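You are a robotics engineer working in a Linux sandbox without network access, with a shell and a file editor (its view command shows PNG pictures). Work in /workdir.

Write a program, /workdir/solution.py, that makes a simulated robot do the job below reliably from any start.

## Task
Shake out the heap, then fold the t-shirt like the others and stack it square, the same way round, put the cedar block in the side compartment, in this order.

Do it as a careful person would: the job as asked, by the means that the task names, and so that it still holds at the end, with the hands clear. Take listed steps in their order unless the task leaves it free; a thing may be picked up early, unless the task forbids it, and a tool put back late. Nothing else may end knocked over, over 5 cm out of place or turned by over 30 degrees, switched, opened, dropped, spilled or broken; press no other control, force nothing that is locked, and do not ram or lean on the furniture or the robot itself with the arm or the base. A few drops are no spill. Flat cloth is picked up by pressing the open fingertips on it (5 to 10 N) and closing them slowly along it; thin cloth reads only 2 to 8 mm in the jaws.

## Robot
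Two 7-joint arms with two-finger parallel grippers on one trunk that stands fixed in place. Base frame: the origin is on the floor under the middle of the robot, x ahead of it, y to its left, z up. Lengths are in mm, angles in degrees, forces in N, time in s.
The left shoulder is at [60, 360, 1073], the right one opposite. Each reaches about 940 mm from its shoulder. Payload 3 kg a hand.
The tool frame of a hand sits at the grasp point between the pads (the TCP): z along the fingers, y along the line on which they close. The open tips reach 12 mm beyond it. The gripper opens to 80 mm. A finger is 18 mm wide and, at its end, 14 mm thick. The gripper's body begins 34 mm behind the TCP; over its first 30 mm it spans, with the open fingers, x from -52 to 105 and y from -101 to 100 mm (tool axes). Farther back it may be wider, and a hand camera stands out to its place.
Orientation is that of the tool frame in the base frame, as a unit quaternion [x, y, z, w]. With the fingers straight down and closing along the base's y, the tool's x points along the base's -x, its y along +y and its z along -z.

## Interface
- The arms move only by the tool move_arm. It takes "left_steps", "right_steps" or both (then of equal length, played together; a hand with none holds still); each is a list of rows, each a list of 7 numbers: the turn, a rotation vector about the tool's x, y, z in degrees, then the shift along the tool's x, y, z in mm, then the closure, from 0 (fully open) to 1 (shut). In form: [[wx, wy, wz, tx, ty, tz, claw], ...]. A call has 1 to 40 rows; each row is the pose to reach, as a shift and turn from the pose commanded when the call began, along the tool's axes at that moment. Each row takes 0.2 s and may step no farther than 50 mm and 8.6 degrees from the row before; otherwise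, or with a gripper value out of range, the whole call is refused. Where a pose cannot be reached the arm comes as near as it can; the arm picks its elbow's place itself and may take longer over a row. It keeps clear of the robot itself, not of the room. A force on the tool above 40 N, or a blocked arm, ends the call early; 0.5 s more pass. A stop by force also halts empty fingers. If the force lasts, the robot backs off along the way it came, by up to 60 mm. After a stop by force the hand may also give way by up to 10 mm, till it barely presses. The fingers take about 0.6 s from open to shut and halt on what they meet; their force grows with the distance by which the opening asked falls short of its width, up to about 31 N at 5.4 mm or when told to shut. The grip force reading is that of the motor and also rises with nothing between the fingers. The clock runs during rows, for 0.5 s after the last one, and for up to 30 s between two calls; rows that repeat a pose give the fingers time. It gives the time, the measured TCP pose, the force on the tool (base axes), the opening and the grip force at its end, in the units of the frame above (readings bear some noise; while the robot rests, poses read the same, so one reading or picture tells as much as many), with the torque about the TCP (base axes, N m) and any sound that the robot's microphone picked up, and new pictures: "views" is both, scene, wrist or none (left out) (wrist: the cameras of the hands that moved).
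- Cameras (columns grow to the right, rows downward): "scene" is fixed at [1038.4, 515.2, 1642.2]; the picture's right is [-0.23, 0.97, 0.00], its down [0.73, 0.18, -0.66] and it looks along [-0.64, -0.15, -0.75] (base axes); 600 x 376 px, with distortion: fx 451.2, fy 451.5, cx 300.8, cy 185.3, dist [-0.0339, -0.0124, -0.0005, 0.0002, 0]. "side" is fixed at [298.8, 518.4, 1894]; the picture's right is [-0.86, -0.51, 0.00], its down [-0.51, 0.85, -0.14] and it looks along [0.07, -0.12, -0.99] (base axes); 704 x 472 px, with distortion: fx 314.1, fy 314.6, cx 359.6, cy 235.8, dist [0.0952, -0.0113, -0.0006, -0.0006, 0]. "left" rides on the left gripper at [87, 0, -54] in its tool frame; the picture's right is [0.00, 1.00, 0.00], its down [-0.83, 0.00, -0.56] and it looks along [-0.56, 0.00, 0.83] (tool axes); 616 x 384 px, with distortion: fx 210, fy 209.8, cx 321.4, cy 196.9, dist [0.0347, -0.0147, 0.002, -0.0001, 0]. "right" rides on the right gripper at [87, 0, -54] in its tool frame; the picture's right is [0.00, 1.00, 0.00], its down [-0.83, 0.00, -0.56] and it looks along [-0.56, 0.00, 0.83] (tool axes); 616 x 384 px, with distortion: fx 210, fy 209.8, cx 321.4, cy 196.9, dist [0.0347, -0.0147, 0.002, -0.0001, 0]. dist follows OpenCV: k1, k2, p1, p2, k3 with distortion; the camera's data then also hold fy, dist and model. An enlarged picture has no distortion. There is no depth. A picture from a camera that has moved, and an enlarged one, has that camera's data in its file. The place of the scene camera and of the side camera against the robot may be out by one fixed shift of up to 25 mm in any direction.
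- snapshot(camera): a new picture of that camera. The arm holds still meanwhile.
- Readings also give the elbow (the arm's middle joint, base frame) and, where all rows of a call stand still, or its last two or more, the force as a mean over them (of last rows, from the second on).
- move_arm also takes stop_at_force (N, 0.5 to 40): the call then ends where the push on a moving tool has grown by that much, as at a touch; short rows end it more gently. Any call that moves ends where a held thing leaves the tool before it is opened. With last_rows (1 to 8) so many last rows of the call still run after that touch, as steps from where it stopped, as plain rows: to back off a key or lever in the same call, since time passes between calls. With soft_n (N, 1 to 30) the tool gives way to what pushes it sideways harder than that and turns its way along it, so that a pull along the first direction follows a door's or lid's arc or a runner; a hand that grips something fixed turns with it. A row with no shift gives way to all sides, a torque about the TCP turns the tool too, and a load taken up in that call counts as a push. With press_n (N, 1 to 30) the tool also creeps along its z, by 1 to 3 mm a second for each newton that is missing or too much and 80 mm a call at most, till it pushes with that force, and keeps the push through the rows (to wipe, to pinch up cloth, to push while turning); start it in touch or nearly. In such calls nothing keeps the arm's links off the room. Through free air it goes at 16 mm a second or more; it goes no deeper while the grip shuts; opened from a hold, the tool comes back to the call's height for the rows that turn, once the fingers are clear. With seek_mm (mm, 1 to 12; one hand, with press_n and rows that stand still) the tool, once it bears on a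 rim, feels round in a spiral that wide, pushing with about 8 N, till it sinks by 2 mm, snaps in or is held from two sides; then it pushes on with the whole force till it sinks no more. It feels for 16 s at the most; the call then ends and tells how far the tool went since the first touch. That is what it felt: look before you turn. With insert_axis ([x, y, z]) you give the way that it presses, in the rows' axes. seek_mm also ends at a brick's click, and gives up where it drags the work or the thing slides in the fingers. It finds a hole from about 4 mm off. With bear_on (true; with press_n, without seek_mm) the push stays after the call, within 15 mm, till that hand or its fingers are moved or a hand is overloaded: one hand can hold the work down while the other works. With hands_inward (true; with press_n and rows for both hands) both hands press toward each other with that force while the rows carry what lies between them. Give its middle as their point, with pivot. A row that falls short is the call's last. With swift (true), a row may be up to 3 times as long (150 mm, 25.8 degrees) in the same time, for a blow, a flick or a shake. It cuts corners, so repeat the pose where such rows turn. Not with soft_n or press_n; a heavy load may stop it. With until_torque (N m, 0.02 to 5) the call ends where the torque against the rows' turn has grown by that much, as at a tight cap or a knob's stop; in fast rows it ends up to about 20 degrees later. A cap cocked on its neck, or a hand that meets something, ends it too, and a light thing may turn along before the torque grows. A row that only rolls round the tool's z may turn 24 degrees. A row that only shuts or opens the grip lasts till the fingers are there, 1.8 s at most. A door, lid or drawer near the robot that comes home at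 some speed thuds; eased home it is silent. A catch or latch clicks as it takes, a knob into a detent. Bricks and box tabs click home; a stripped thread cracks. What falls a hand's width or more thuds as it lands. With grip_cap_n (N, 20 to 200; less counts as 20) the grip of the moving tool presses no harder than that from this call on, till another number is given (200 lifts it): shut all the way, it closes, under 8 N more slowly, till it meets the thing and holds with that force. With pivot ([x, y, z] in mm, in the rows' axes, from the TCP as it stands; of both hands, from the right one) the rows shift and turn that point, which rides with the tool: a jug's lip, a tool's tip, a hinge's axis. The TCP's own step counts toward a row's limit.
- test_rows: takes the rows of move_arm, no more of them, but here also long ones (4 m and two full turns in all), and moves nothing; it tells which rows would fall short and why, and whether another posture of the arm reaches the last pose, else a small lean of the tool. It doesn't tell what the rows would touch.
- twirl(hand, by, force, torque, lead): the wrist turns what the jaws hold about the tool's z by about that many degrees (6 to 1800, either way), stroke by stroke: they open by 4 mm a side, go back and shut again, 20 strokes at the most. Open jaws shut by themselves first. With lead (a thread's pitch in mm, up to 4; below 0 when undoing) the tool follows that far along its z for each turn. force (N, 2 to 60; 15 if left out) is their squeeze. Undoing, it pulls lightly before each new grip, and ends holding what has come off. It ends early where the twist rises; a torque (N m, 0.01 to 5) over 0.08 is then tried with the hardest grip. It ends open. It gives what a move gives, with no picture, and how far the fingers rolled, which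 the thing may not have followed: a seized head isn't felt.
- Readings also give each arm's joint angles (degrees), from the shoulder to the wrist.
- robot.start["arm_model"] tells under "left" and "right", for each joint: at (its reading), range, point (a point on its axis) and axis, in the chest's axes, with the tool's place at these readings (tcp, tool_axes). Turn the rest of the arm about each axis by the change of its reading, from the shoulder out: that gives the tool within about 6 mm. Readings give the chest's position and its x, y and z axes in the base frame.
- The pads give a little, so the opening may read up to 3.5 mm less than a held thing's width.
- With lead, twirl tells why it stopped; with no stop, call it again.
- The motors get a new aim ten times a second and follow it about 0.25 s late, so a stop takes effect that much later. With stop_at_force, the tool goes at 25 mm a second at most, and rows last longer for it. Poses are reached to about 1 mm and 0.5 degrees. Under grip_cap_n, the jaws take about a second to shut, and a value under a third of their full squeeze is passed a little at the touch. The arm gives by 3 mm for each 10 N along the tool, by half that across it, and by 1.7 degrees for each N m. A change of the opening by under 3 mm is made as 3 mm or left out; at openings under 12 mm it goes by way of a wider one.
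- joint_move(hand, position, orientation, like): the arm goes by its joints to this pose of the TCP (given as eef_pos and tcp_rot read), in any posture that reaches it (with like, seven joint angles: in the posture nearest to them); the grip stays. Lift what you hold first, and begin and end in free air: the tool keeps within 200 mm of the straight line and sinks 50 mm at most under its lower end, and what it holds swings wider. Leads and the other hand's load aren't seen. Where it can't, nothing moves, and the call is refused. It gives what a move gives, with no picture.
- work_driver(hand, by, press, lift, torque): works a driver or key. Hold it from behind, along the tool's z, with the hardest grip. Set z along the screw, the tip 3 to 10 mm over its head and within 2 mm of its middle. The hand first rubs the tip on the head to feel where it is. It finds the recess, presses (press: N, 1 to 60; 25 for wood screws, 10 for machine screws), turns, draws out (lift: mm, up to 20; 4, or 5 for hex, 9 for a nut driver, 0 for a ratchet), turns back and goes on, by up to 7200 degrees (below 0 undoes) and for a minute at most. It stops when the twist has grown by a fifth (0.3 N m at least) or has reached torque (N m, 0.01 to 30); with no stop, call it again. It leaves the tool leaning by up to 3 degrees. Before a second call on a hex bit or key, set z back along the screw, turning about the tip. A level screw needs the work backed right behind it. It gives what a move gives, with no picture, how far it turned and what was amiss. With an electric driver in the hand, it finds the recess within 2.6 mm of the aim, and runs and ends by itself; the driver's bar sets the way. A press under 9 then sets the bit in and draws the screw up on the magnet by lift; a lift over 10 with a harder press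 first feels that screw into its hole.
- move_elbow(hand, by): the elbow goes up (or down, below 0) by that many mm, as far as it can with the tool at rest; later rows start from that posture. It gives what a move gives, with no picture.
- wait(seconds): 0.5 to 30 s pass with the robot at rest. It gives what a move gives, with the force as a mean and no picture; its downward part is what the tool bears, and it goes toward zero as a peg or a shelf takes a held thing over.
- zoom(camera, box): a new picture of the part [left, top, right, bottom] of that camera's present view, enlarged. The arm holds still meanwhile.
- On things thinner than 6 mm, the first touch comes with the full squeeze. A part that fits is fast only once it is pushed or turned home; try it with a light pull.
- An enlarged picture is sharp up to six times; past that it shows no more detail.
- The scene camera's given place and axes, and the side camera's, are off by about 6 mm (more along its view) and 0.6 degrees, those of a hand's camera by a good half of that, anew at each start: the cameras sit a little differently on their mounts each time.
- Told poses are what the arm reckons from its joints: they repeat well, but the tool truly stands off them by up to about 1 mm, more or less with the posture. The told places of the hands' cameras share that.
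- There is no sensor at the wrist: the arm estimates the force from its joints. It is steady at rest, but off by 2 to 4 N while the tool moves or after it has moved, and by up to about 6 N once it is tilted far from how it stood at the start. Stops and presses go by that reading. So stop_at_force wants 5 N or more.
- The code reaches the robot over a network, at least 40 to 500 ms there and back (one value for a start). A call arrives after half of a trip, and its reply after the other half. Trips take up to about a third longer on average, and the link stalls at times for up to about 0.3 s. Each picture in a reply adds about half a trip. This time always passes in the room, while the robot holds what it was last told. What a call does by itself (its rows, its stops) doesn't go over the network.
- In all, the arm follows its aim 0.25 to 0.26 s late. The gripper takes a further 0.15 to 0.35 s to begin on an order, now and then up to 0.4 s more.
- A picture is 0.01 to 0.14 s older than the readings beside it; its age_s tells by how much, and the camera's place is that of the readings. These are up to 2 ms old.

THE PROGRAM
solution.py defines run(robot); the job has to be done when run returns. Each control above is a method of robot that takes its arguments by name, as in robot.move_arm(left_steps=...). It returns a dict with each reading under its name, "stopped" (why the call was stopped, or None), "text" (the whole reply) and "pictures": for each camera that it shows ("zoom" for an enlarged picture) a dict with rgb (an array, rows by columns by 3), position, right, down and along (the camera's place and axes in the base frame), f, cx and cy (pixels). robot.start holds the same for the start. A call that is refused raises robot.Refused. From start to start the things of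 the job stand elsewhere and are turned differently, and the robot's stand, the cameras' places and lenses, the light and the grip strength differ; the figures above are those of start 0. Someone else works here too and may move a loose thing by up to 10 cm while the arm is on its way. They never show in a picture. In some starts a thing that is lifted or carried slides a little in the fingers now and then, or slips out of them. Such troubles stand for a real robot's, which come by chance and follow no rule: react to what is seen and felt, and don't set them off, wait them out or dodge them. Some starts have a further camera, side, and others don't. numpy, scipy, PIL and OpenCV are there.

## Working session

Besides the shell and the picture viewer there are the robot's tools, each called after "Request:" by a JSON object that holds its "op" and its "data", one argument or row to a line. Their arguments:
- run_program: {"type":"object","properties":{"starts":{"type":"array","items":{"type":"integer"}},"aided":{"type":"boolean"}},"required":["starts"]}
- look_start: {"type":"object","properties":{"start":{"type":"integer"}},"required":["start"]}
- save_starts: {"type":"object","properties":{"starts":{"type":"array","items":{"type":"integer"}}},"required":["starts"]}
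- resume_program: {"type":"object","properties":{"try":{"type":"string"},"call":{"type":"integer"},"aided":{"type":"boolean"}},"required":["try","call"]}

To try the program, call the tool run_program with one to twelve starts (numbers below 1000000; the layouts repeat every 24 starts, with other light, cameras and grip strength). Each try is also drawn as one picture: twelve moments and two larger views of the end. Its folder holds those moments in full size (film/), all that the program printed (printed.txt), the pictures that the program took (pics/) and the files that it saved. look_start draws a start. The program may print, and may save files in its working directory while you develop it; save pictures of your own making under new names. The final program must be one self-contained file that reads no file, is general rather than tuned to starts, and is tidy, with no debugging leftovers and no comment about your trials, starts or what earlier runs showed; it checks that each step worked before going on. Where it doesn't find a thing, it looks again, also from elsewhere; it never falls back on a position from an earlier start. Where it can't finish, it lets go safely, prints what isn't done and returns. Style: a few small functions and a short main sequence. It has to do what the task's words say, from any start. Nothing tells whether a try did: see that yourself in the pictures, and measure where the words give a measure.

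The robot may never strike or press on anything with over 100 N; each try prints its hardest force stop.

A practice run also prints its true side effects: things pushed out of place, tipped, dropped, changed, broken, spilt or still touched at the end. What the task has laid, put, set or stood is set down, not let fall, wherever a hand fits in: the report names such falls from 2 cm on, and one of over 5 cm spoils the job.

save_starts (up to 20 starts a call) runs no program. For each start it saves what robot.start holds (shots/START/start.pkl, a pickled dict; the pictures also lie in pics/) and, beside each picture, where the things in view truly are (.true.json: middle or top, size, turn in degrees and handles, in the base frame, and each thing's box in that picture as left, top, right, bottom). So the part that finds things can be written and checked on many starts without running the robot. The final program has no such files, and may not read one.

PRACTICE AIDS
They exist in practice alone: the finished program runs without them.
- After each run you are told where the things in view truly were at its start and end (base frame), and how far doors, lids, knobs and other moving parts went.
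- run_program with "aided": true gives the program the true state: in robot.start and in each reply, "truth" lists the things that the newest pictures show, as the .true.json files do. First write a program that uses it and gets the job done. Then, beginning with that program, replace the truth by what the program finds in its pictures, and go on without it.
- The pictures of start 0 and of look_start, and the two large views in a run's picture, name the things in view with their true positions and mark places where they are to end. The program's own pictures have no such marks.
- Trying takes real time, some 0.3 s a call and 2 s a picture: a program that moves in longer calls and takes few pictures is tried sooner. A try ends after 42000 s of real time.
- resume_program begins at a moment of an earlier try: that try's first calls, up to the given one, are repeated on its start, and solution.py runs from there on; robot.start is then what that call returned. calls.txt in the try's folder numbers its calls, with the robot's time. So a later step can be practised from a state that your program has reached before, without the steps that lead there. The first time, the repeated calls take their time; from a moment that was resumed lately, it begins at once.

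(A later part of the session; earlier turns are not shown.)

```bash
cd /workdir && sed -n 420,721p dev/job.py
```

```text
    arms.move({hand: [shifted(start, (0, 0, 25))]})
    if not arms.move({hand: [start]}, stop_at_force=10):
        arms.grip([hand], SHUT)
    if arms.holds(hand):
        with suppress(Failure):
            arms.move({hand: [shifted(end, claw=SHUT)]}, step=25)
        bench.tray = goal + (arms[hand] - end)[[0, 1, 3]]
    arms.let_go([hand])


def slide_tray(bench, goal):
    """Bring the tray to a site. Returns the picture that shows it there."""
    for tries_left in (3, 2, 1, 0):
        picture = locate_tray(bench)
        if tray_is_at(bench, goal):
            return picture
        if tries_left:
            push_tray(bench, goal)
    raise Failure("the tray does not go where it is pushed")


def fetch_pile(bench, fold):
    """Slide the tray to where both hands reach the pile from the strip. Returns the pile's site."""
    locate_tray(bench)
    if not tray_is_at(bench, bench.home, 30):
        bench.home = bench.tray
    picture = slide_tray(bench, best_sites(lambda tray: tray_margins(bench, tray, fold))[0])
    return find_pile(picture, bench.tray)


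# ---------------------------------------------------------------- the shirt

def take_corner(bench):
    """Take a hem corner with the right hand: the lowest tip, when the shirt hangs by its middle or by a shoulder."""
    hanger, bench.hanger = bench.hanger, None
    if bench.arms.holds("left"):
        corner = put_down(bench, "left")
    elif hanger is None:
        corner = put_down(bench, *grab_heap(bench))
    else:
        take_edge(bench, hand_for(hanger), hanger, lane=8)
        corner = put_down(bench, hand_for(hanger))
    take_edge(bench, "right", corner)


def lay_flat(bench):
    """Shake the shirt out and lay it flat: from a hem corner by way of the far sleeve to the near shoulder."""
    arms = bench.arms
    if not arms.holds("right"):
        take_corner(bench)
    bench.hanger = None
    take_edge(bench, "left", site_at(trail(bench, "right", "left", 475, [(60, 460), (330, 210)]), 50, turn=180))
    site = plan_spread(bench, 1, 480, 200, grid((10, 120), (-110, 90)) + grid((120, 210), (-230, 220)), {"left": (45, 30)})
    length = hang_out(arms, place(site, 100), site[2] + 90, 430, 485, 510)
    if length > SLEEVE_SPAN:
        lay_down(arms, site, 325, 125)
        arms.let_go(["left"])
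        take_edge(bench, "left", site_at(site, 80, 25, 180), lane=8)
    site = plan_spread(bench, -1, 385, 323, grid((25, 325), (-205, 200)) + grid((-15, 25), (-190, -50)),
                       {"left": (260, -190), "right": (265, 165)})
    gap = hang_out(arms, place(site, 160), site[2] - 90, 470, 365, 430)
    lay_down(arms, site, 345, 22)
    arms.let_go(HANDS)
    bench.shirt = place(site, 170)
    if length < SLEEVE_SPAN:
        bench.hanger = site_at(site, 225, 20 - gap / 2, -90)
        raise Failure("both hem corners came up together")


def inspect_flat(bench):
    """Check that the shirt lies flat, front up. Returns the ends of the line along which its near side is to fold."""
    picture = bench.look(bench.shirt, 300, 6, "left")
    cloth = Cloth(picture, above(bench.shirt, 6), 400)
    fit, site = find_flat_shirt(picture, above(bench.shirt, 6))
    note("flat", round(fit, 2), site)
    bench.hanger = site_at(site, 165, -145)
    if fit < 0.77:
        raise Failure("the shirt does not lie flat")
    neck = cloth.neck(place(site, 205))
    neck[2] = site[2] + wrap(neck[2] - site[2]) / 2
    front_up = front_band(bench.arms.photo("left", above(place(neck, -30), 6), 110), neck) > 0.027
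    bench.hanger = site_at(neck, -40, -145 if front_up else 145)
    if not front_up or abs(wrap(site[2] - 80)) > 52:
        raise Failure("the shirt lies the wrong way round")
    ahead, aside = spots_of(site, cloth.outline)
    far_corner = cloth.outline[np.argmax(-aside - 1.3 * ahead)]
    seam, hem = cloth.outline[spots_of(neck, cloth.outline)[1] > 0], cloth.outline[(ahead < -150) & (aside > 0)]
    if not len(hem) or norm(far_corner - place(site, -200, -145)) > 50:
        raise Failure("the hem does not lie flat")
    top = seam[np.argmin(abs(norm(seam - neck[:2]) - 9 - STRIP_WIDTH / 2))]
    bottom = hem[np.argmin(abs(norm(hem - far_corner) - 139 - STRIP_WIDTH / 2) + 3 * np.maximum(42 - bench.depth(hem), 0))]
    note("neck", neck, far_corner, round(norm(bottom - far_corner)), spot_of(site, bottom), bench.depth(bottom[None]))
    return {"left": cloth.inside(top, 32), "right": cloth.inside(bottom, 32) + 30 * way(site[2])}


def fold_sides(bench, ends, strip):
    """Lift the flat shirt along a line beside the collar, and lay it down with both sides folded under."""
    arms, along = bench.arms, heading(ends["left"] - ends["right"])
    turn = wrap(strip[2] - along)
    poses = {h: gripping(h, above(ends[h], 24), along + 90, azimuth(h, ends[h]) - 45 * SIDE[h] - turn / 2) for h in HANDS}
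    pinch(arms, {**poses, "right": shifted(poses["right"], claw=BROAD)}, thickness=2.85)
    bench.hanger = None
    length = hang_out(arms, strip[:2], strip[2], 440, 368, 405)
    stops = [(315 - 1.5 * STRIP_WIDTH, 345)] * 3 + [(-20 - STRIP_WIDTH / 2, STRIP_WIDTH + 10), (STRIP_WIDTH / 2 - 5, 20)]
    carry(arms, [(place(strip, 0, aside), height) for aside, height in stops], strip[2], length - 15, step=30)
    arms.let_go(HANDS)
    bench.shirt, bench.hanger = strip[:2], site_at(strip, 170, -55, -45)


def inspect_strip(bench, strip):
    """Check that the strip is even, with the collar in its middle. Returns the site of its last fold."""
    cloth = Cloth(bench.look(place(strip, 25), 250, 12), above(strip, 12), 330)
    site = oblong(cloth.points[spots_of(strip, cloth.points)[0] > -60], strip[2])
    neck = cloth.neck(place(site, spots_of(site, cloth.points)[0].max()))
    fold = site_at(np.array([*neck[:2], site[2]]), -FOLD_LINE)
    fold = site_at(fold, 0, cloth.edges(fold, [0]).mean())
    fold[2] += wrap(heading(neck[:2] - fold[:2]) - site[2]) / 2
    note("strip", fold, "neck", spot_of(fold, neck), round(wrap(neck[2] - fold[2])), np.round(cloth.edges(fold, range(-150, 200, 50)).T).astype(int).tolist())
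    edges = cloth.edges(fold, range(0, 151, 50))
    if abs(abs(edges) - STRIP_WIDTH / 2).max() > 18 or np.ptp(edges, axis=1).max() > 188 or abs(spot_of(fold, neck)[1]) > 18:
        raise Failure("the sides are not folded evenly")
    return fold


def fold_onto_pile(bench, fold, pile):
    """Lift the strip by its middle, all layers together, and lay it on the pile with the hem half underneath."""
    arms, top = bench.arms, PILE_HEIGHT + FOLD_LINE
    fold, across = site_at(fold, 0, turn=LIFT_SKEW), pile[2] + 90 + LIFT_SKEW
    pinch(arms, {h: shifted(gripping(h, above(place(fold, 0, SIDE[h] * LIFT_GAP / 2), 30), fold[2], fold[2] - 90 * SIDE[h],
                                     10, range(LIFT_TILT, 24, 3)), claw=WIDE) for h in HANDS}, thickness=4, elbow_out=30)
    bench.hanger = None
    here, now, gap = held_line(arms)
    first, last = (place(pile, ahead) for ahead in LAYING)
    carry(arms, [(here, 100)], now, gap + 3, tilt=LIFT_TILT, step=25)
    carry(arms, [(here, top + 30)], now, gap + 3, tilt=LIFT_TILT, step=30)
    carry(arms, [(first, top + 25)] * 3, across, gap + 3, tilt=LIFT_TILT, step=30)
    carry(arms, [(first, top + 5)] * 2 + [(last, PILE_HEIGHT + 30)], across, gap + 3, TRAY_HEIGHT, LIFT_TILT, step=25)
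    arms.let_go(HANDS)
    bench.shirt = pile[:2]


def inspect_stack(bench, pile):
    """Check the folded shirt's size and edges against the pile's, and that its collar shows in the middle."""
    level = PILE_HEIGHT + 14
    cloth = Cloth(bench.look(pile, 190, level), above(pile, level), 260)
    low, high = np.percentile(spots_of(pile, cloth.points), (0, 100), 1)
    misfit = np.abs([high - low - FOLDED_SIZE, high - FOLDED_SIZE / 2, low + FOLDED_SIZE / 2]).max()
    bulge = abs(np.median(cloth.edges(pile, range(-90, 91, 15)), 0) - (low[1], high[1])).max()
    note("stack", low, high, high - low, "misfit", round(misfit), "bulge", round(bulge), np.round(cloth.edges(pile, range(-90, 91, 45)).T).astype(int).tolist())
    collar = spot_of(pile, cloth.neck(place(pile, FOLDED_SIZE[0] / 2)))[1]
    note("collar", round(collar))
    if misfit > 24 or bulge > 18 or abs(collar) > 22:
        raise Failure("the folded shirt does not sit square on the pile")


def tidy_up(bench, keep_hold=False):
    """Free the hands and put the tray back. One hand may keep its hold on the shirt for the next try."""
    arms, tray_out = bench.arms, not tray_is_at(bench, bench.home)
    holder = next((h for h in reversed(HANDS) if arms.holds(h) and arms[h][2] > TABLE + 90), None)
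    for hand in HANDS:
        if hand != holder and arms.claw[hand] != OPEN:
            arms.let_go([hand])
    if holder and (tray_out or not keep_hold):
        put_down(bench, holder)
    if tray_out:
        stacked = bench.level(bench.shirt) > PILE_HEIGHT
        slide_tray(bench, bench.home)
        if stacked:
            bench.shirt, bench.hanger = bench.pile(bench.tray)[:2], site_at(bench.pile(bench.tray), 70, -55, -45)


def stack_shirt(bench):
    """Shake out, fold and stack the shirt, and begin again from how it lies whenever a check fails."""
    strip = plan_strip(bench)
    for tries_left in reversed(range(10)):
        try:
            tidy_up(bench, keep_hold=True)
            lay_flat(bench)
            fold_sides(bench, inspect_flat(bench), strip)
            fold = inspect_strip(bench, strip)
            pile = fetch_pile(bench, fold)
            fold_onto_pile(bench, fold, pile)
            return inspect_stack(bench, pile)
        except Failure as failure:
            note("AGAIN", failure, traceback.format_exc().splitlines()[-6:-1:2])
            if not tries_left or bench.arms.reply["time"] > PATIENCE_S:
                raise
            print(f"Beginning the shirt again: {failure}.")


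# ---------------------------------------------------------------- the block

def locate_block(bench, hand, height, yaw=None):
    """The block's site from one look at where it was."""
    near = above(bench.block, BLOCK[2])
    bench.arms.go(hand, viewing(hand, near, height, yaw))
    plan = Plan(bench.arms.photo(hand, near, 0.5 * height), near, 0.6 * height, 1.5)
    score, site = find_block(plan, bench.depth(plan.xy) > 0, range(0, 180, 3))
    note("block", round(score, 2), site)
    if score < 0.3:
        raise Failure("the block is not where it was")
    return site


def block_poses(hand, block, goal, floor):
    """Poses that take the block by its ends and set it down, leaning alike: away from the right of the goal site."""
    for tilt in (-18, 18):
        with suppress(Failure):
            yaw = goal[2] + 90 * np.sign(tilt)
            end = gripping(hand, above(goal, floor + 17), goal[2], yaw, 0, [tilt])
            start = gripping(hand, above(block, 19), block[2], end[3], 0, [tilt])
            if abs(wrap(end[3] - yaw)) < 1:
                return shifted(start, claw=OPEN), shifted(end, claw=SHUT)
    raise Failure("the block is out of reach")


def move_block(bench, hand, goal, floor):
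    """Carry the block to a site. Two looks from opposite sides cancel the camera's error."""
    arms = bench.arms
    yaw = block_poses(hand, bench.block, goal, floor)[0][3]
    opposite = min(yaw - 180, yaw + 180, key=lambda y: abs(feasible_yaw(hand, bench.block, y) - y))
    first, second = (locate_block(bench, hand, 210, y) for y in (opposite, yaw))
    if norm(first[:2] - second[:2]) > 20:
        raise Failure("the block has moved")
    bench.block = second + np.array([*(first - second)[:2], wrap(first[2] - second[2], 180)]) / 2
    start, end = block_poses(hand, bench.block, goal, floor)
    arms.move({hand: [shifted(start, (0, 0, 70)), shifted(start, (0, 0, 20))]})
    if arms.move({hand: [start]}, stop_at_force=7):
        raise Failure("a finger came down on the block")
    arms.grip([hand], SHUT)
    if abs(arms.opening(hand) - BLOCK[0]) > 5:
        raise Failure("the block is not between the fingers")
    arms.move({hand: [shifted(start, (0, 0, 42), SHUT), shifted(end, (0, 0, 44 - floor)), shifted(end, (0, 0, 28))]})
    arms.move({hand: [end]}, stop_at_force=6)
    if arms[hand][2] > end[2] + 9:
        raise Failure("the block met something on its way down")


def block_route(bench):
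    """The hand, goal and floor height for the block's next move: into the compartment, or else nearer to it."""
    goal = min((site_at(bench.tray, COMPARTMENT + 3, aside, 90) for aside in (-60, 60)), key=lambda site: norm(site[:2]))
    for hand in sorted(HANDS, key=lambda h: radius(h, goal)):
        with suppress(Failure):
            block_poses(hand, bench.block, goal, TRAY_FLOOR)
            return hand, goal, TRAY_FLOOR
    goal = best_sites(lambda site: [bench.room(site[..., :2]) - 60, bench.depth(site[..., :2]) - 50,
                                    *(reach(h, site[..., :2], 760) for h in HANDS)])[0]
    hand = nearest_hand(bench.block)
    return hand, np.array([*goal[:2], azimuth(hand, goal) + 90]), 0


def stow_block(bench):
    """Move the block until a look shows it in the side compartment."""
    arms, play = bench.arms, 10
    for _ in range(14):
        hand, goal, floor = block_route(bench)
        bench.withdraw(OTHER[hand])
        before = bench.block
        try:
            bench.block = locate_block(bench, hand, 320)
        except Failure:
            bench.look_round()
            bench.block = bench.likeliest_block()
            continue
        if (abs(spot_of(bench.tray, bench.block) - (COMPARTMENT, 0)) < (play, 115)).all():
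            return
        if norm(bench.block[:2] - before[:2]) < 30:
            try:
                move_block(bench, hand, goal, floor)
                play = 18
            except Failure as failure:
                print(f"Beginning the block again: {failure}.")
                play = 10
            if arms.claw[hand] == SHUT:
                bench.block = np.array([*arms[hand][:2], arms[hand][3] + 90])
            arms.grip([hand], OPEN)
    raise Failure("it would not go in")


# ---------------------------------------------------------------- the job

def clear_hands(bench):
    bench.arms.grip(HANDS, OPEN)
    for hand in HANDS:
        bench.withdraw(hand)


def run(robot):
    try:
        bench = study_table(Arms(robot))
    except Exception as failure:
        print(f"Nothing is done: {failure}.")
        return
    for step, undone in ((stack_shirt, "The t-shirt is not folded and stacked neatly"),
                         (tidy_up, "The tray is not back in its place"),
                         (stow_block, "The cedar block is not in the side compartment"),
                         (clear_hands, "The hands are not clear")):
        try:
            step(bench)
        except Exception as failure:
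            note("END", traceback.format_exc()[-500:])
            print(f"{undone}: {failure}.")
```

```bash
cd /workdir && cat dev/see.py && cat dev/dbg.py dev/w.py dev/w23.py && cat build.sh && ls tmp | head -100
```

```text
# ---------------------------------------------------------------- seeing

def project(picture, points):
    """Pixel places of points in a picture; far outside it for those behind the camera."""
    ray = np.asarray(points, float) - picture["position"]
    depth = np.maximum(ray @ picture["along"], 1e-3)
    x, y = ray @ picture["right"] / depth, ray @ picture["down"] / depth
    k1, k2, p1, p2 = picture.get("dist", (0, 0, 0, 0))[:4]
    r = np.minimum(x * x + y * y, 3.2)
    gain = 1 + k1 * r + k2 * r * r
    x, y = x * gain + 2 * p1 * x * y + p2 * (r + 2 * x * x), y * gain + p1 * (r + 2 * y * y) + 2 * p2 * x * y
    return np.stack([picture["cx"] + picture["f"] * x, picture["cy"] + picture.get("fy", picture["f"]) * y], -1)


class Plan:
    """A picture seen square from above, on a level plane: columns run along x, rows along y."""

    def __init__(self, picture, centre, half_size, cell=2.0):
        counts = np.int32(np.ones(2) * half_size / cell)
        self.cell = cell
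        self.xy = centre[:2] + cell * np.stack(np.meshgrid(*(np.arange(-n, n + 1) for n in counts)), -1)
        pixels = project(picture, np.dstack([self.xy, np.full(self.xy.shape[:2], centre[2])])).astype(np.float32)
        self.seen = ((pixels > 1) & (pixels < np.array(picture["rgb"].shape[1::-1]) - 2)).all(-1)
        self.rgb = np.float32(cv2.remap(picture["rgb"], pixels, None, cv2.INTER_LINEAR, borderMode=cv2.BORDER_REPLICATE))
        red, green, blue = np.moveaxis(cv2.GaussianBlur(self.rgb, (0, 0), 0.8) + 6, -1, 0)
        self.tint = np.log(green * green / (red * blue))
        self.yellow = self.seen & (self.tint > 0.28) & (red >= green) & (red > 40)
        self.red = self.seen & (self.tint < -0.25) & (red > 1.45 * green)
        self.wood = (self.seen & (abs(self.tint - 0.04) < 0.22) & (red > 55) & (green > 1.02 * blue)
                     & (red > 1.08 * green) & (red < 2 * green))

    def shade(self, scale):
        """Brightness against the surroundings within so many mm."""
        log = np.log(self.rgb.mean(-1) + 6)
        return np.clip(log - cv2.GaussianBlur(log, (0, 0), scale / self.cell), -0.2, 0.2) * self.seen

    def edges(self):
        """How sharply the colour changes, as a share of itself in a mm."""
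        log = cv2.GaussianBlur(np.log(self.rgb + 12), (0, 0), 0.7)
        return np.hypot(*np.gradient(log, axis=(0, 1))).max(-1) / self.cell

    def value(self, image, points):
        cells = (points - self.xy[0, 0]) / self.cell
        return ndimage.map_coordinates(image, [cells[..., 1], cells[..., 0]], order=1, mode="nearest")

    def mean(self, image, pattern, reach, angle):
        """The mean of an image round each cell, weighed by pattern(ahead, leftward), which reaches so many mm."""
        cells = int(reach / self.cell)
        offsets = np.stack(np.meshgrid(*[np.arange(-cells, cells + 1) * self.cell] * 2), -1)
        weights = np.float32(pattern(offsets @ way(angle), offsets @ way(angle + 90)))
        return cv2.filter2D(np.float32(image), -1, weights / np.abs(weights).sum(), borderType=cv2.BORDER_CONSTANT)

    def match(self, score, angles, allowed):
        """The highest of the images score(angle) on the allowed cells, and its site."""
        best = (-np.inf, np.zeros(3))
        for angle in angles:
            scores = np.where(allowed, score(angle), -np.inf)
            at = np.unravel_index(np.argmax(scores), scores.shape)
            if scores[at] > best[0]:
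                best = (scores[at], np.array([*self.xy[at], angle]))
        return best


def largest(mask, trim=1):
    """The largest patch of a mask, without specks."""
    labels, _ = ndimage.label(ndimage.binary_opening(mask, iterations=trim))
    return labels == 1 + np.argmax(np.bincount(labels.ravel(), minlength=2)[1:])


def convex_hull(mask):
    if not mask.any():
        raise Failure("the table is not to be seen")
    return cv2.fillConvexPoly(np.zeros(mask.shape, np.uint8), cv2.convexHull(cv2.findNonZero(np.uint8(mask))), 1) > 0


def bare_wood(plan):
    """Where a picture shows bare table top: smooth wood that is brighter and warmer than the floor."""
    red, wood = plan.rgb[..., 0], plan.wood & (plan.edges() < 0.017)
    if wood.any():
        wood = ndimage.binary_opening(wood & (red > 0.6 * np.percentile(red[wood], 80)), iterations=2)
    labels, _ = ndimage.label(wood)
    size = np.bincount(labels.ravel())
    warmth = np.bincount(labels.ravel(), (wood * (red - plan.rgb[..., 2])).ravel()) / size
    return wood & (warmth > 0.62 * warmth[size > 2000].max())[labels]


def distance_inside(mask, cell):
    return (ndimage.distance_transform_edt(mask) - ndimage.distance_transform_edt(~mask)) * cell


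def oblong(points, angle):
    """The site of the smallest rectangle round points, along the side that is nearest to a heading."""
    middle, _, turn = cv2.minAreaRect(np.float32(points))
    return np.array([*middle, angle + wrap(turn - angle, 90)])


def stripe(distance, width):
    """Weights for a stripe against its two sides."""
    return (1 - (distance / width) ** 2) * np.exp(-(distance / width) ** 2 / 2)


def collar_pattern(ahead, aside):
    """The darker, ribbed band of the front neckline, about the middle of the neck."""
    slope = 104 * aside / 56 ** 2
    return -stripe((ahead + 50 - 52 * (aside / 56) ** 2) / np.hypot(1, slope), 7) * (ahead < -14)


def shirt_pattern(ahead, aside):
    """The body of a flat shirt, collar ahead, against its surroundings; the sleeves may lie anyhow."""
    top = 205 - 0.27 * abs(abs(aside) - 57)
    out = np.max([abs(aside) - 150, -200 - ahead, ahead - top], 0)
    sleeve = (abs(aside) > 150) & (ahead > 35) & (ahead < top)
    return np.where(out < 0, 1, np.where(sleeve, 0.1, -1.5 * (out < 45)))


def tray_pattern(ahead, aside):
    """The tray's bright rim and the wall of its side compartment, which lies ahead."""
    return (stripe(np.maximum(abs(ahead), abs(aside)) - TRAY_WALL, 4)
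            + stripe(ahead - 2 * COMPARTMENT + TRAY_WALL, 4) * (abs(aside) < 135))


class Cloth:
    """The shirt as a picture shows it round a place."""

    def __init__(self, picture, centre, size):
        self.plan = plan = Plan(picture, centre, size, 1.5)
        self.mask = ndimage.binary_fill_holes(largest(plan.yellow, 3))
        if self.mask.sum() < 5500:
            raise Failure("the shirt is not where it was")
        edge = max(cv2.findContours(np.uint8(self.mask), cv2.RETR_EXTERNAL, cv2.CHAIN_APPROX_NONE)[0], key=len)[:, 0]
        self.points, self.outline = plan.xy[self.mask], plan.xy[edge[:, 1], edge[:, 0]]

    def inside(self, point, size=28):
        """A place for the fingers just inside a point of the outline."""
        return self.points[norm(self.points - point) < size].mean(0)

    def neck(self, near):
        """The site between the two peaks of the collar, heading out of the notch that they flank."""
        hull, sites = np.sort(cv2.convexHull(np.float32(self.outline), returnPoints=False).ravel()), []
        for first, last in zip(hull, np.roll(hull, -1)):
            bay = np.roll(self.outline, -first, 0)[:(last - first) % len(self.outline) + 1]
            site = np.array([*(bay[0] + bay[-1]) / 2, heading(bay[-1] - bay[0]) + 90])
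            if 65 < norm(bay[-1] - bay[0]) < 140 and spots_of(site, bay)[0].min() < -6 and norm(site[:2] - near) < 75:
                sites.append(site)
        if not sites:
            raise Failure("the collar does not show")
        return min(sites, key=lambda site: norm(site[:2] - near))

    def edges(self, site, stations):
        """How far to the right and left the shirt reaches at some distances ahead of a site."""
        ahead, aside = spots_of(site, self.points)
        bands = [aside[abs(ahead - station) < 8] for station in stations]
        return np.array([np.percentile(band, (1, 99)) if len(band) else (0, 0) for band in bands])


def front_band(picture, neck):
    """How plainly the deep, dark neckline of a shirt's front shows behind the neck."""
    plan = Plan(picture, above(neck, 6), 120, 1.5)
    log = np.log(plan.rgb.mean(-1) + 6)
    dark = cv2.GaussianBlur(log, (0, 0), 2.7) - cv2.GaussianBlur(log, (0, 0), 0.8)
    arc = way(np.arange(-60, 61, 3))
    scores = [max(np.median(plan.value(dark, places(neck, arc * (-depth, width) + (0, shift))))
               for width in (40, 45, 50, 55) for shift in (-6, 0, 6)) for depth in range(42, 74, 2)]
    note("band", np.int32(1000 * np.array(scores)))
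    return max(scores)


def find_collar(picture, near, angles, colour="yellow"):
    """How plainly a front neckline shows near a point, and its site."""
    plan = Plan(picture, near, 130, 1.5)
    image = plan.shade(15) * ndimage.binary_erosion(ndimage.binary_closing(getattr(plan, colour), iterations=3), iterations=4)
    return plan.match(lambda a: plan.mean(image, collar_pattern, 80, a), angles, norm(plan.xy - near[:2]) < 40)


def find_flat_shirt(picture, near):
    """How well a flat shirt fits what lies round a point, from -1 to 1, and its site."""
    plan = Plan(picture, near, 420, 5)
    image = np.where(largest(plan.yellow), 1, -1)
    return plan.match(lambda a: plan.mean(image, shirt_pattern, 320, a), range(0, 360, 3), norm(plan.xy - near[:2]) < 120)


def find_tray(picture, near, angles):
    """The tray's site, heading for its side compartment."""
    plan = Plan(picture, above(near, TRAY_HEIGHT), 340)
    image = plan.shade(12)
    for _ in range(2):
        score, site = plan.match(lambda a: plan.mean(image, tray_pattern, 230, a), angles, norm(plan.xy - near[:2]) < 150)
        angles = site[2] + np.arange(-2, 2.1, 0.5)
    note("tray", round(score, 3), site)
    if score < 0.04:
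        raise Failure("the tray is not where it was")
    return site


def find_pile(picture, tray):
    """The site of the pile's top shirt, heading for its collar."""
    plan = Plan(picture, above(tray, PILE_HEIGHT - 6), 240, 1.5)
    points = plan.xy[largest(plan.red, 3)]
    if len(points) < 9000:
        raise Failure("the pile is not on the tray")
    ends = [oblong(points, tray[2] + turn) for turn in (90, -90)]
    return max(ends, key=lambda end: find_collar(picture, above(place(end, 92), PILE_HEIGHT - 6), [end[2]], "red")[0])


def find_block(plan, allowed, angles):
    """How much like the block the likest thing is, and its site: a reddish, wooden oblong with an edge all round."""
    edge, redness = np.minimum(plan.edges() * 25, 1), np.clip(-plan.tint, -0.2, 0.15)

    def score(angle):
        def mean(image, zone):
            return plan.mean(image, lambda a, b: zone(a, b, np.maximum(abs(a) - BLOCK[0] / 2, abs(b) - BLOCK[1] / 2)), 55, angle)
        sides = [mean(edge, lambda a, b, out: np.exp(-(out / 2.5) ** 2) * (norm(np.dstack([(a - x) / 30, (b - y) / 14])) < 1))
                 for x, y in ((45, 0), (-45, 0), (0, 17), (0, -17))]
        return ((np.min(sides, 0) + np.mean(sides, 0)) / 2 - 2 * mean(edge + ~plan.wood, lambda a, b, out: out < -6)
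                + 3 * (mean(redness, lambda a, b, out: out < -3) - mean(redness, lambda a, b, out: abs(out - 9) < 5)))
    return plan.match(score, angles, allowed & (ndimage.distance_transform_edt(plan.wood) * plan.cell > 9))


# ---------------------------------------------------------------- development aids
import os, pickle, time, traceback
np.set_printoptions(precision=1, suppress=True, linewidth=200)
LOG = open('log.txt', 'a')
def note(*a):
    LOG.write(' '.join(str(x) for x in a).replace('np.float32','').replace('np.float64','').replace('array','') + '\n'); LOG.flush()
try: START = int(os.getcwd().split('start')[-1].split('_')[0])
except ValueError: START = -1
FILM = True
class Spy:
    def __init__(s, robot):
        s.r = robot; s.start = robot.start; s.Refused = robot.Refused; s.n = 0; s.truth = {}; s.t0 = time.time()
    def __getattr__(s, name):
        def call(**k):
            s.n += 1
            rows = k.get('left_steps') or k.get('right_steps') or []
            if name == 'move_arm' and FILM and len(rows) > 2 and 'press_n' not in k and any(k.get(h + '_steps', [[0]])[0][-1] == 1 for h in HANDS): k['views'] = 'scene'
            r = getattr(s.r, name)(**k)
            for t in r.get('truth') or []: s.truth[t['name']] = t
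            if r.get('pictures'):
                if 'views' not in k: pickle.dump({k2: v for k2, v in r.items()}, open(f'{s.n:03d}_{k.get("camera", "m")}{"z" if name == "zoom" else ""}.pkl', 'wb'))
                t = next((t for t in r.get('truth') or [] if t['name'] == 'yellow t-shirt'), None)
                note(f'  #{s.n} {name} {k.get("camera")}', *([np.int32(t['own_corners']).tolist(), np.int32(t['neck']), t['lies_open'], t['top_z']] if t else []))
            if 'left_eef_pos' in r:
                rows = len(k.get('left_steps') or k.get('right_steps') or [])
                note(f'  #{s.n} t={r["time"]} ({time.time() - s.t0:.0f}) {rows or name}', *[f'{h[0].upper()}{np.round(r[h + "_eef_pos"]).astype(int)} F{np.round(r[h + "_ft_force"]).astype(int)} o{r[h + "_opening"]} j{np.round(r[h + "_joint angles"]).astype(int)}' for h in HANDS if h + '_steps' in k or k.get('hand') == h], (r['stopped'] or '')[:110], *[l[:160] for l in r['text'].splitlines() if 'short' in l or 'thud' in l or 'sound' in l])
            return r
        return call


PATIENCE_S = 450
_run = run
_print = print
def print(*a):
    note('PRINT', *a); _print(*a)
def run(robot):
    try:
        _run(Spy(robot))
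    except Exception:
        note('CRASH', traceback.format_exc()); _print(traceback.format_exc()[-600:])


PATIENCE_S = 900
STOP_S = 480
_run = run
_print = print
_inspect_stack = inspect_stack
class Halt(BaseException):
    pass
def inspect_stack(bench, pile):
    _inspect_stack(bench, pile)
    note('STACK OK', bench.arms.reply['time'])
    _print('STACK OK', bench.arms.reply['time'])
    if bench.arms.reply['time'] < 330:
        raise Failure('forced')
_call = Arms.call
def call(self, control, **arguments):
    if self.reply['time'] > STOP_S:
        raise Halt()
    return _call(self, control, **arguments)
Arms.call = call
def print(*a):
    note('PRINT', *a); _print(*a)
def run(robot):
    try:
        _run(Spy(robot))
    except Halt:
        note('HALT')
    except Exception:
        note('CRASH', traceback.format_exc()); _print(traceback.format_exc()[-600:])
cd /workdir; cat dev/core.py dev/see.py dev/dbg.py dev/job.py $1 > solution.py
a.png
a1.png
a_flat.png
a_stack.png
a_strip.png
ar.py
b.png
b_016_134.pkl
b_018_144.pkl
b_018_145.pkl
b_018_146.pkl
b_018_147.pkl
b_018_149.pkl
b_018_152.pkl
b_018_153.pkl
b_018_155.pkl
b_018_159.pkl
b_019_168.pkl
b_019_169.pkl
b_019_170.pkl
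b_019_171.pkl
b_019_172.pkl
b_019_173.pkl
b_019_176.pkl
b_019_179.pkl
b_019_181.pkl
b_019_183.pkl
b_023_192.pkl
b_023_194.pkl
b_023_195.pkl
b_023_197.pkl
b_023_203.pkl
b_023_204.pkl
bn.py
c1.py
cap.py
ch.py
ch2.py
cl.py
crop.py
ed.py
ed19.py
ed20.py
fake.py
fin.py
fk2.py
fk49.py
fp.py
h2.py
h3.py
hg.py
hp.py
hs.py
k1.py
lib.py
ln.py
lt.py
mont.py
np.py
o1.py
p1.py
pl.py
pm.py
pn.py
ps.py
q1.py
q2.py
q3.py
q4.py
s1.py
s2.py
s3.py
s4.py
s5.py
sc.py
sc2.py
scene0.png
scene1.png
side0.png
side1.png
tb.py
tips.py
tp.py
tr.py
v1.py
v2.py
v3.py
v4.py
v5.py
w
zs.py
```

```bash
cd /workdir && cat tmp/ch.py && python3 tmp/ch.py 019 023 2>&1 | tail -70
```

```text
# chain table: grips of each attempt against the true corners
import sys,re,glob,numpy as np
norm=lambda v:np.linalg.norm(v,axis=-1)
def truth(l):
    m=re.search(r'\[\[.*\]\] \[.*?\]',l)
    if m: return np.array(re.findall(r'-?\d+',m[0]),float).reshape(5,3)
def hands(l): return {h:(np.array(p.split(),float),float(o)) for h,p,o in re.findall(r'([LR])\[(.*?)\] F\[.*?\] o([\d.]+)',l)}
NM=['H0','H1','S2','S3','N']
for run in sys.argv[1:]:
  for d in sorted(glob.glob(f'runs/{run}_start*')):
    n=d.split('start')[1]; L=open(d+'/log.txt').read().split('\n'); row=''; pend=None; T=None; t=0
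    for l in L:
        if m:=re.match(r'  #(\d+) t=([\d.]+)',l): t=float(m[2])
        if (x:=truth(l)) is not None: T=x; fresh=True
        if l.startswith('tip'): pend=l.split()[1][0].upper(); call=None
        H=hands(l) if ' t=' in l else {}
        if pend and pend in H and H[pend][0][2]>780+380 and H[pend][1]<20 and T is not None:
            dd=norm(T-H[pend][0]); k=np.argsort(dd)[:2]
            row+=f' {pend}:'+','.join(f'{NM[i]} {dd[i]:3.0f}' for i in k)+f' o{H[pend][1]:.0f} |'; pend=None
        if l.startswith('flat'): row+=' '+l[:9]
        if l.startswith('strip'): row+=' strip'
        if l.startswith('PRINT') or l.startswith('STACK OK') :
            print(f'{run}:{n:>3} t{t:3.0f}',row,l.replace('PRINT Beginning the shirt again: ','')[:30]); row=''
    if row: print(f'{run}:{n:>3} t{t:3.0f}',row,'...')
019:172 t506  L:N 101,S2 129 o3 | R:H0  13,H1 303 o3 | L:S2  16,H1 194 o4 | L:S3 110,N 145 o3 | flat 0.91 the fingers caught no cloth.
019:172 t628  L:S2  90,N 144 o3 | R:H0   7,H1 278 o3 | L:S2  48,N 161 o3 | PRINT The t-shirt is not folde
019:173 t128  R:H1 127,H0 137 o4 | L:N  24,H0 176 o4 | both hem corners came up toget
019:173 t253  L:N  55,S3 182 o2 | R:H1  17,H0 281 o3 | L:N  71,S3 166 o4 | L:S2  44,N 182 o4 | flat 0.89 the shirt lies the wrong way r
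019:173 t384  L:S2 108,N 112 o3 | R:H0  16,H1 292 o2 | L:S2  42,N 106 o4 | L:S3 100,H1 115 o2 | flat 0.42 the shirt does not lie flat.
019:173 t501  L:S2  17,N 243 o4 | R:H0  91,S3 267 o2 | L:S2  10,N 241 o3 | L:N  35,H1  70 o4 | flat 0.37 the shirt does not lie flat.
019:173 t636  L:S2  16,N 239 o3 | R:S3  18,N 234 o4 | L:H1  20,H0 278 o3 | L:S2  47,N 195 o4 | flat 0.82 PRINT The t-shirt is not folde
019:176 t271  R:H0  13,H1 313 o2 | L:S2  18,H1 179 o4 | L:S3  97,N 161 o2 | flat 0.85 strip a finger came down on somethin
019:176 t452  R:N  44,S2 174 o4 | R:H0  27,H1  74 o3 | L:N  54,S3 172 o3 | both hem corners came up toget
019:176 t581  L:N  65,S2 186 o3 | R:H1  11,H0 289 o4 | L:S3  80,N 114 o3 | flat 0.53 the shirt does not lie flat.
019:176 t723  R:H1  79,S2 234 o2 | R:S3  84,N 158 o4 | L:H1  21,S2  77 o3 | L:H0  17,S3 265 o3 | flat 0.87 PRINT The t-shirt is not folde
019:177 t312  R:H0  17,H1 286 o3 | L:S2  12,H1 231 o3 | L:N 119,S3 144 o2 | flat 0.83 strip the collar does not show.
019:177 t438  L:N  59,S2 148 o2 | R:H1  25,H0 241 o3 | L:N  82,S3 151 o4 | flat 0.39 the shirt does not lie flat.
019:177 t542  L:S3  22,N 226 o4 | R:H1  31,H0 255 o3 | L:N  79,S3 144 o3 | flat 0.51 the shirt does not lie flat.
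019:177 t656  L:S3  21,N 235 o4 | R:H1  83,H0 242 o2 | L:N  50,S2  83 o2 | L:S2  11,H0 141 o4 | flat 0.47 PRINT The t-shirt is not folde
019:178 t139  R:H0  16,H1 268 o5 | L:S2  46,N 183 o3 | flat 0.43 the shirt does not lie flat.
019:178 t286  R:H0  87,H1 223 o4 | R:S2  60,N 186 o4 | L:H0  22,H1 249 o3 | L:S3  25,N 219 o3 | flat 0.85 the shirt lies the wrong way r
019:178 t394  R:S2  94,N 219 o4 | R:S3  14,N 252 o3 | L:S2   3,N 213 o3 | flat 0.72 the shirt does not lie flat.
019:178 t531  L:S2  71,N 175 o4 | R:H0  37,S3 284 o3 | L:S2   9,H1 148 o3 | L:N  75,S3 173 o3 | flat 0.74 the shirt does not lie flat.
019:178 t645  L:S2  41,N 213 o3 | R:H0  21,H1 273 o4 | L:S2  90,N 142 o7 | flat 0.48 PRINT The t-shirt is not folde
019:179 t299  R:H0  17,H1 255 o4 | L:S2  22,N 238 o2 | L:N 115,S3 147 o2 | flat 0.84 strip the folded shirt does not sit 
019:179 t430  L:N  61,S2 185 o4 | R:H0  47,H1  57 o4 | L:N  26,S2 177 o5 | both hem corners came up toget
019:179 t664  R:S2  97,N 131 o4 | R:H0  13,H1 297 o3 | L:S2  16,H1 214 o3 | L:N 102,S3 151 o4 | flat 0.82 strip STACK OK 663.5
019:181 t128  R:H0  24,H1 288 o3 | L:S2  30,H1 165 o4 | stopped in row 4 (left hand): 
019:181 t336  L:S2  20,N 223 o6 | L:S3  95,N 134 o3 | flat 0.9  strip an arm could not get where it 
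019:181 t370  an arm could not get where it 
019:181 t532  R:S3  16,N 261 o6 | L:S2  19,N 198 o2 | flat 0.71 the shirt does not lie flat.
019:181 t642  L:H1  20,H0 307 o4 | R:S3  84,N 242 o3 | L:S2  31,H1  84 o4 | PRINT The t-shirt is not folde
019:183 t113  R:H0  15,H1 273 o4 | L:S2   7,N 227 o3 | both hem corners came up toget
019:183 t374  L:S2 100,N 141 o3 | R:H0  17,H1 273 o4 | L:S2  14,N 231 o2 | L:N 129,S3 148 o2 | flat 0.83 strip STACK OK 373.7
023:192 t181  R:H0  68,H1 166 o4 | L:S2  26,H1 166 o3 | L:N  16,H1 182 o2 | flat 0.46 the shirt does not lie flat.
023:192 t295  L:S2  20,N 230 o3 | R:S3 122,H0 208 o5 | L:H1  20,N 152 o3 | both hem corners came up toget
023:192 t437  L:H1 111,N 140 o3 | R:S3  40,N 242 o4 | L:S2  22,H1 139 o3 | L:H1  47,N 178 o3 | flat 0.66 the shirt does not lie flat.
023:192 t480  L:N 112,S3 130 o4 | ...
023:193 t143  R:H0   9,H1 267 o3 | L:S2  13,H1 207 o3 | L:N  91,S3 148 o2 | flat 0.79 the hem does not lie flat.
023:193 t380  L:S2 102,N 132 o3 | R:H0  20,H1 259 o4 | L:S2  60,N 118 o3 | L:S3  57,N 185 o3 | flat 0.88 strip STACK OK 380.2
023:194 t288  R:H0  16,H1 265 o6 | L:S2  10,H1 230 o2 | L:N 122,S3 137 o2 | flat 0.89 strip STACK OK 288.0
023:194 t288  forced.
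023:194 t482  L:N  82,S2 159 o4 | R:H0  23,H1 217 o4 | L:S2 118,N 122 o4 | L:S3  79,N 151 o3 | flat 0.9  ...
023:195 t256  R:H0  20,H1 255 o4 | L:S2  69,N 100 o2 | L:H1 112,S3 124 o3 | flat 0.88 strip the fingers caught no cloth.
023:195 t481  L:N  55,S2 195 o4 | R:H0  21,H1 290 o3 | L:S2  12,H1 203 o3 | L:N 102,S3 137 o3 | flat 0.88 strip ...
023:196 t301  R:H0  14,H1 280 o4 | L:S2  17,N 262 o3 | L:N 112,S3 159 o2 | flat 0.84 strip STACK OK 301.0
023:196 t301  forced.
023:196 t471  L:N  94,S2 126 o4 | R:H0  18,H1 263 o2 | L:S2  75,N 128 o4 | L:H1 115,S2 223 o2 | flat 0.8  the shirt lies the wrong way r
023:197 t260  R:H0  12,H1 274 o4 | L:S2  93,N 135 o4 | L:S3 104,N 140 o3 | flat 0.86 strip STACK OK 260.0
023:197 t260  forced.
023:197 t480  L:N  83,S2 133 o4 | R:H0  21,H1 238 o7 | L:S2  57,N 173 o4 | L:N  91,S3 146 o3 | flat 0.91 strip ...
023:200 t282  R:H0  23,H1 275 o4 | L:S2  16,H1 191 o2 | L:N  86,S3 166 o2 | flat 0.86 strip STACK OK 282.0
023:200 t282  forced.
023:200 t440  L:N  61,S2 156 o4 | R:H0  50,H1 264 o2 | L:N  79,S2 171 o3 | L:S3  16,N 235 o3 | flat 0.79 the hem does not lie flat.
023:200 t487  L:S2 108,N 119 o4 | ...
023:203 t155  R:H0  12,H1 253 o4 | L:S2  19,N 266 o2 | L:N  84,S3 167 o3 | flat 0.79 the collar does not show.
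023:203 t283  L:S2  46,N 212 o2 | R:H0  14,H1 280 o4 | L:N  46,S2 213 o3 | L:S2 161,H1 197 o2 | flat 0.74 the shirt does not lie flat.
023:203 t404  R:H0  19,H1 280 o3 | R:S2  96,N 142 o2 | L:H0  25,S3  72 o3 | L:S3  33,N 211 o2 | flat 0.81 the collar does not show.
023:203 t481  R:S3  47,N 231 o2 | R:S2  17,N 251 o3 | L:H0  18,H1 305 o3 | ...
023:204 t170  R:H0 134,H1 204 o2 | L:N  83,S2 140 o5 | L:S3  25,N 185 o4 | flat 0.73 the shirt does not lie flat.
023:204 t317  L:N 100,S2 158 o3 | R:H0  59,H1 220 o3 | L:N  47,H1 186 o6 | L:S3  41,N 161 o5 | flat 0.85 the shirt lies the wrong way r
023:204 t455  R:S3  74,N 159 o3 | R:H1  30,H0 270 o2 | L:N  55,S3 158 o4 | L:S3  64,N 227 o4 | flat 0.64 the shirt does not lie flat.
023:204 t482  L:N  39,S2 191 o3 | ...
023:205 t266  R:H0  13,H1 294 o3 | L:S2  14,H1 201 o2 | L:N 100,S3 143 o3 | flat 0.89 strip STACK OK 266.5
023:205 t266  forced.
023:205 t410  L:N 113,S2 174 o2 | R:H0  18,H1 147 o4 | L:S2  36,N 184 o4 | L:N 125,S3 127 o2 | flat 0.77 the shirt does not lie flat.
023:205 t483  L:S2  95,N 148 o3 | R:H0  21,H1 234 o4 | L:N  31,S3  93 o4 | ...
023:206 t171  R:H0  20,H1 299 o2 | L:S2  20,N 237 o3 | L:S3 101,N 142 o3 | flat 0.9  the shirt slipped from the fin
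023:206 t215  L:S3  21,N  56 o8 | the shirt slipped from the fin
023:206 t287  L:S3  17,N  89 o4 | both hem corners came up toget
023:206 t392  L:N  22,S2  36 o4 | R:H0 133,H1 161 o3 | L:S3  68,N 166 o6 | both hem corners came up toget
023:206 t480  L:N  54,S3 154 o4 | R:H1  21,H0 286 o3 | L:S3  24,N 229 o2 | ...
023:207 t137  R:H0  26,H1 259 o4 | L:S2  19,H1 234 o3 | L:N  90,H1 100 o2 | flat 0.85 the hem does not lie flat.
023:207 t386  L:S2  69,N 155 o3 | R:H0  28,H1 297 o3 | L:S2  23,H1 179 o3 | L:N  90,S3 143 o3 | flat 0.84 strip STACK OK 386.4
```

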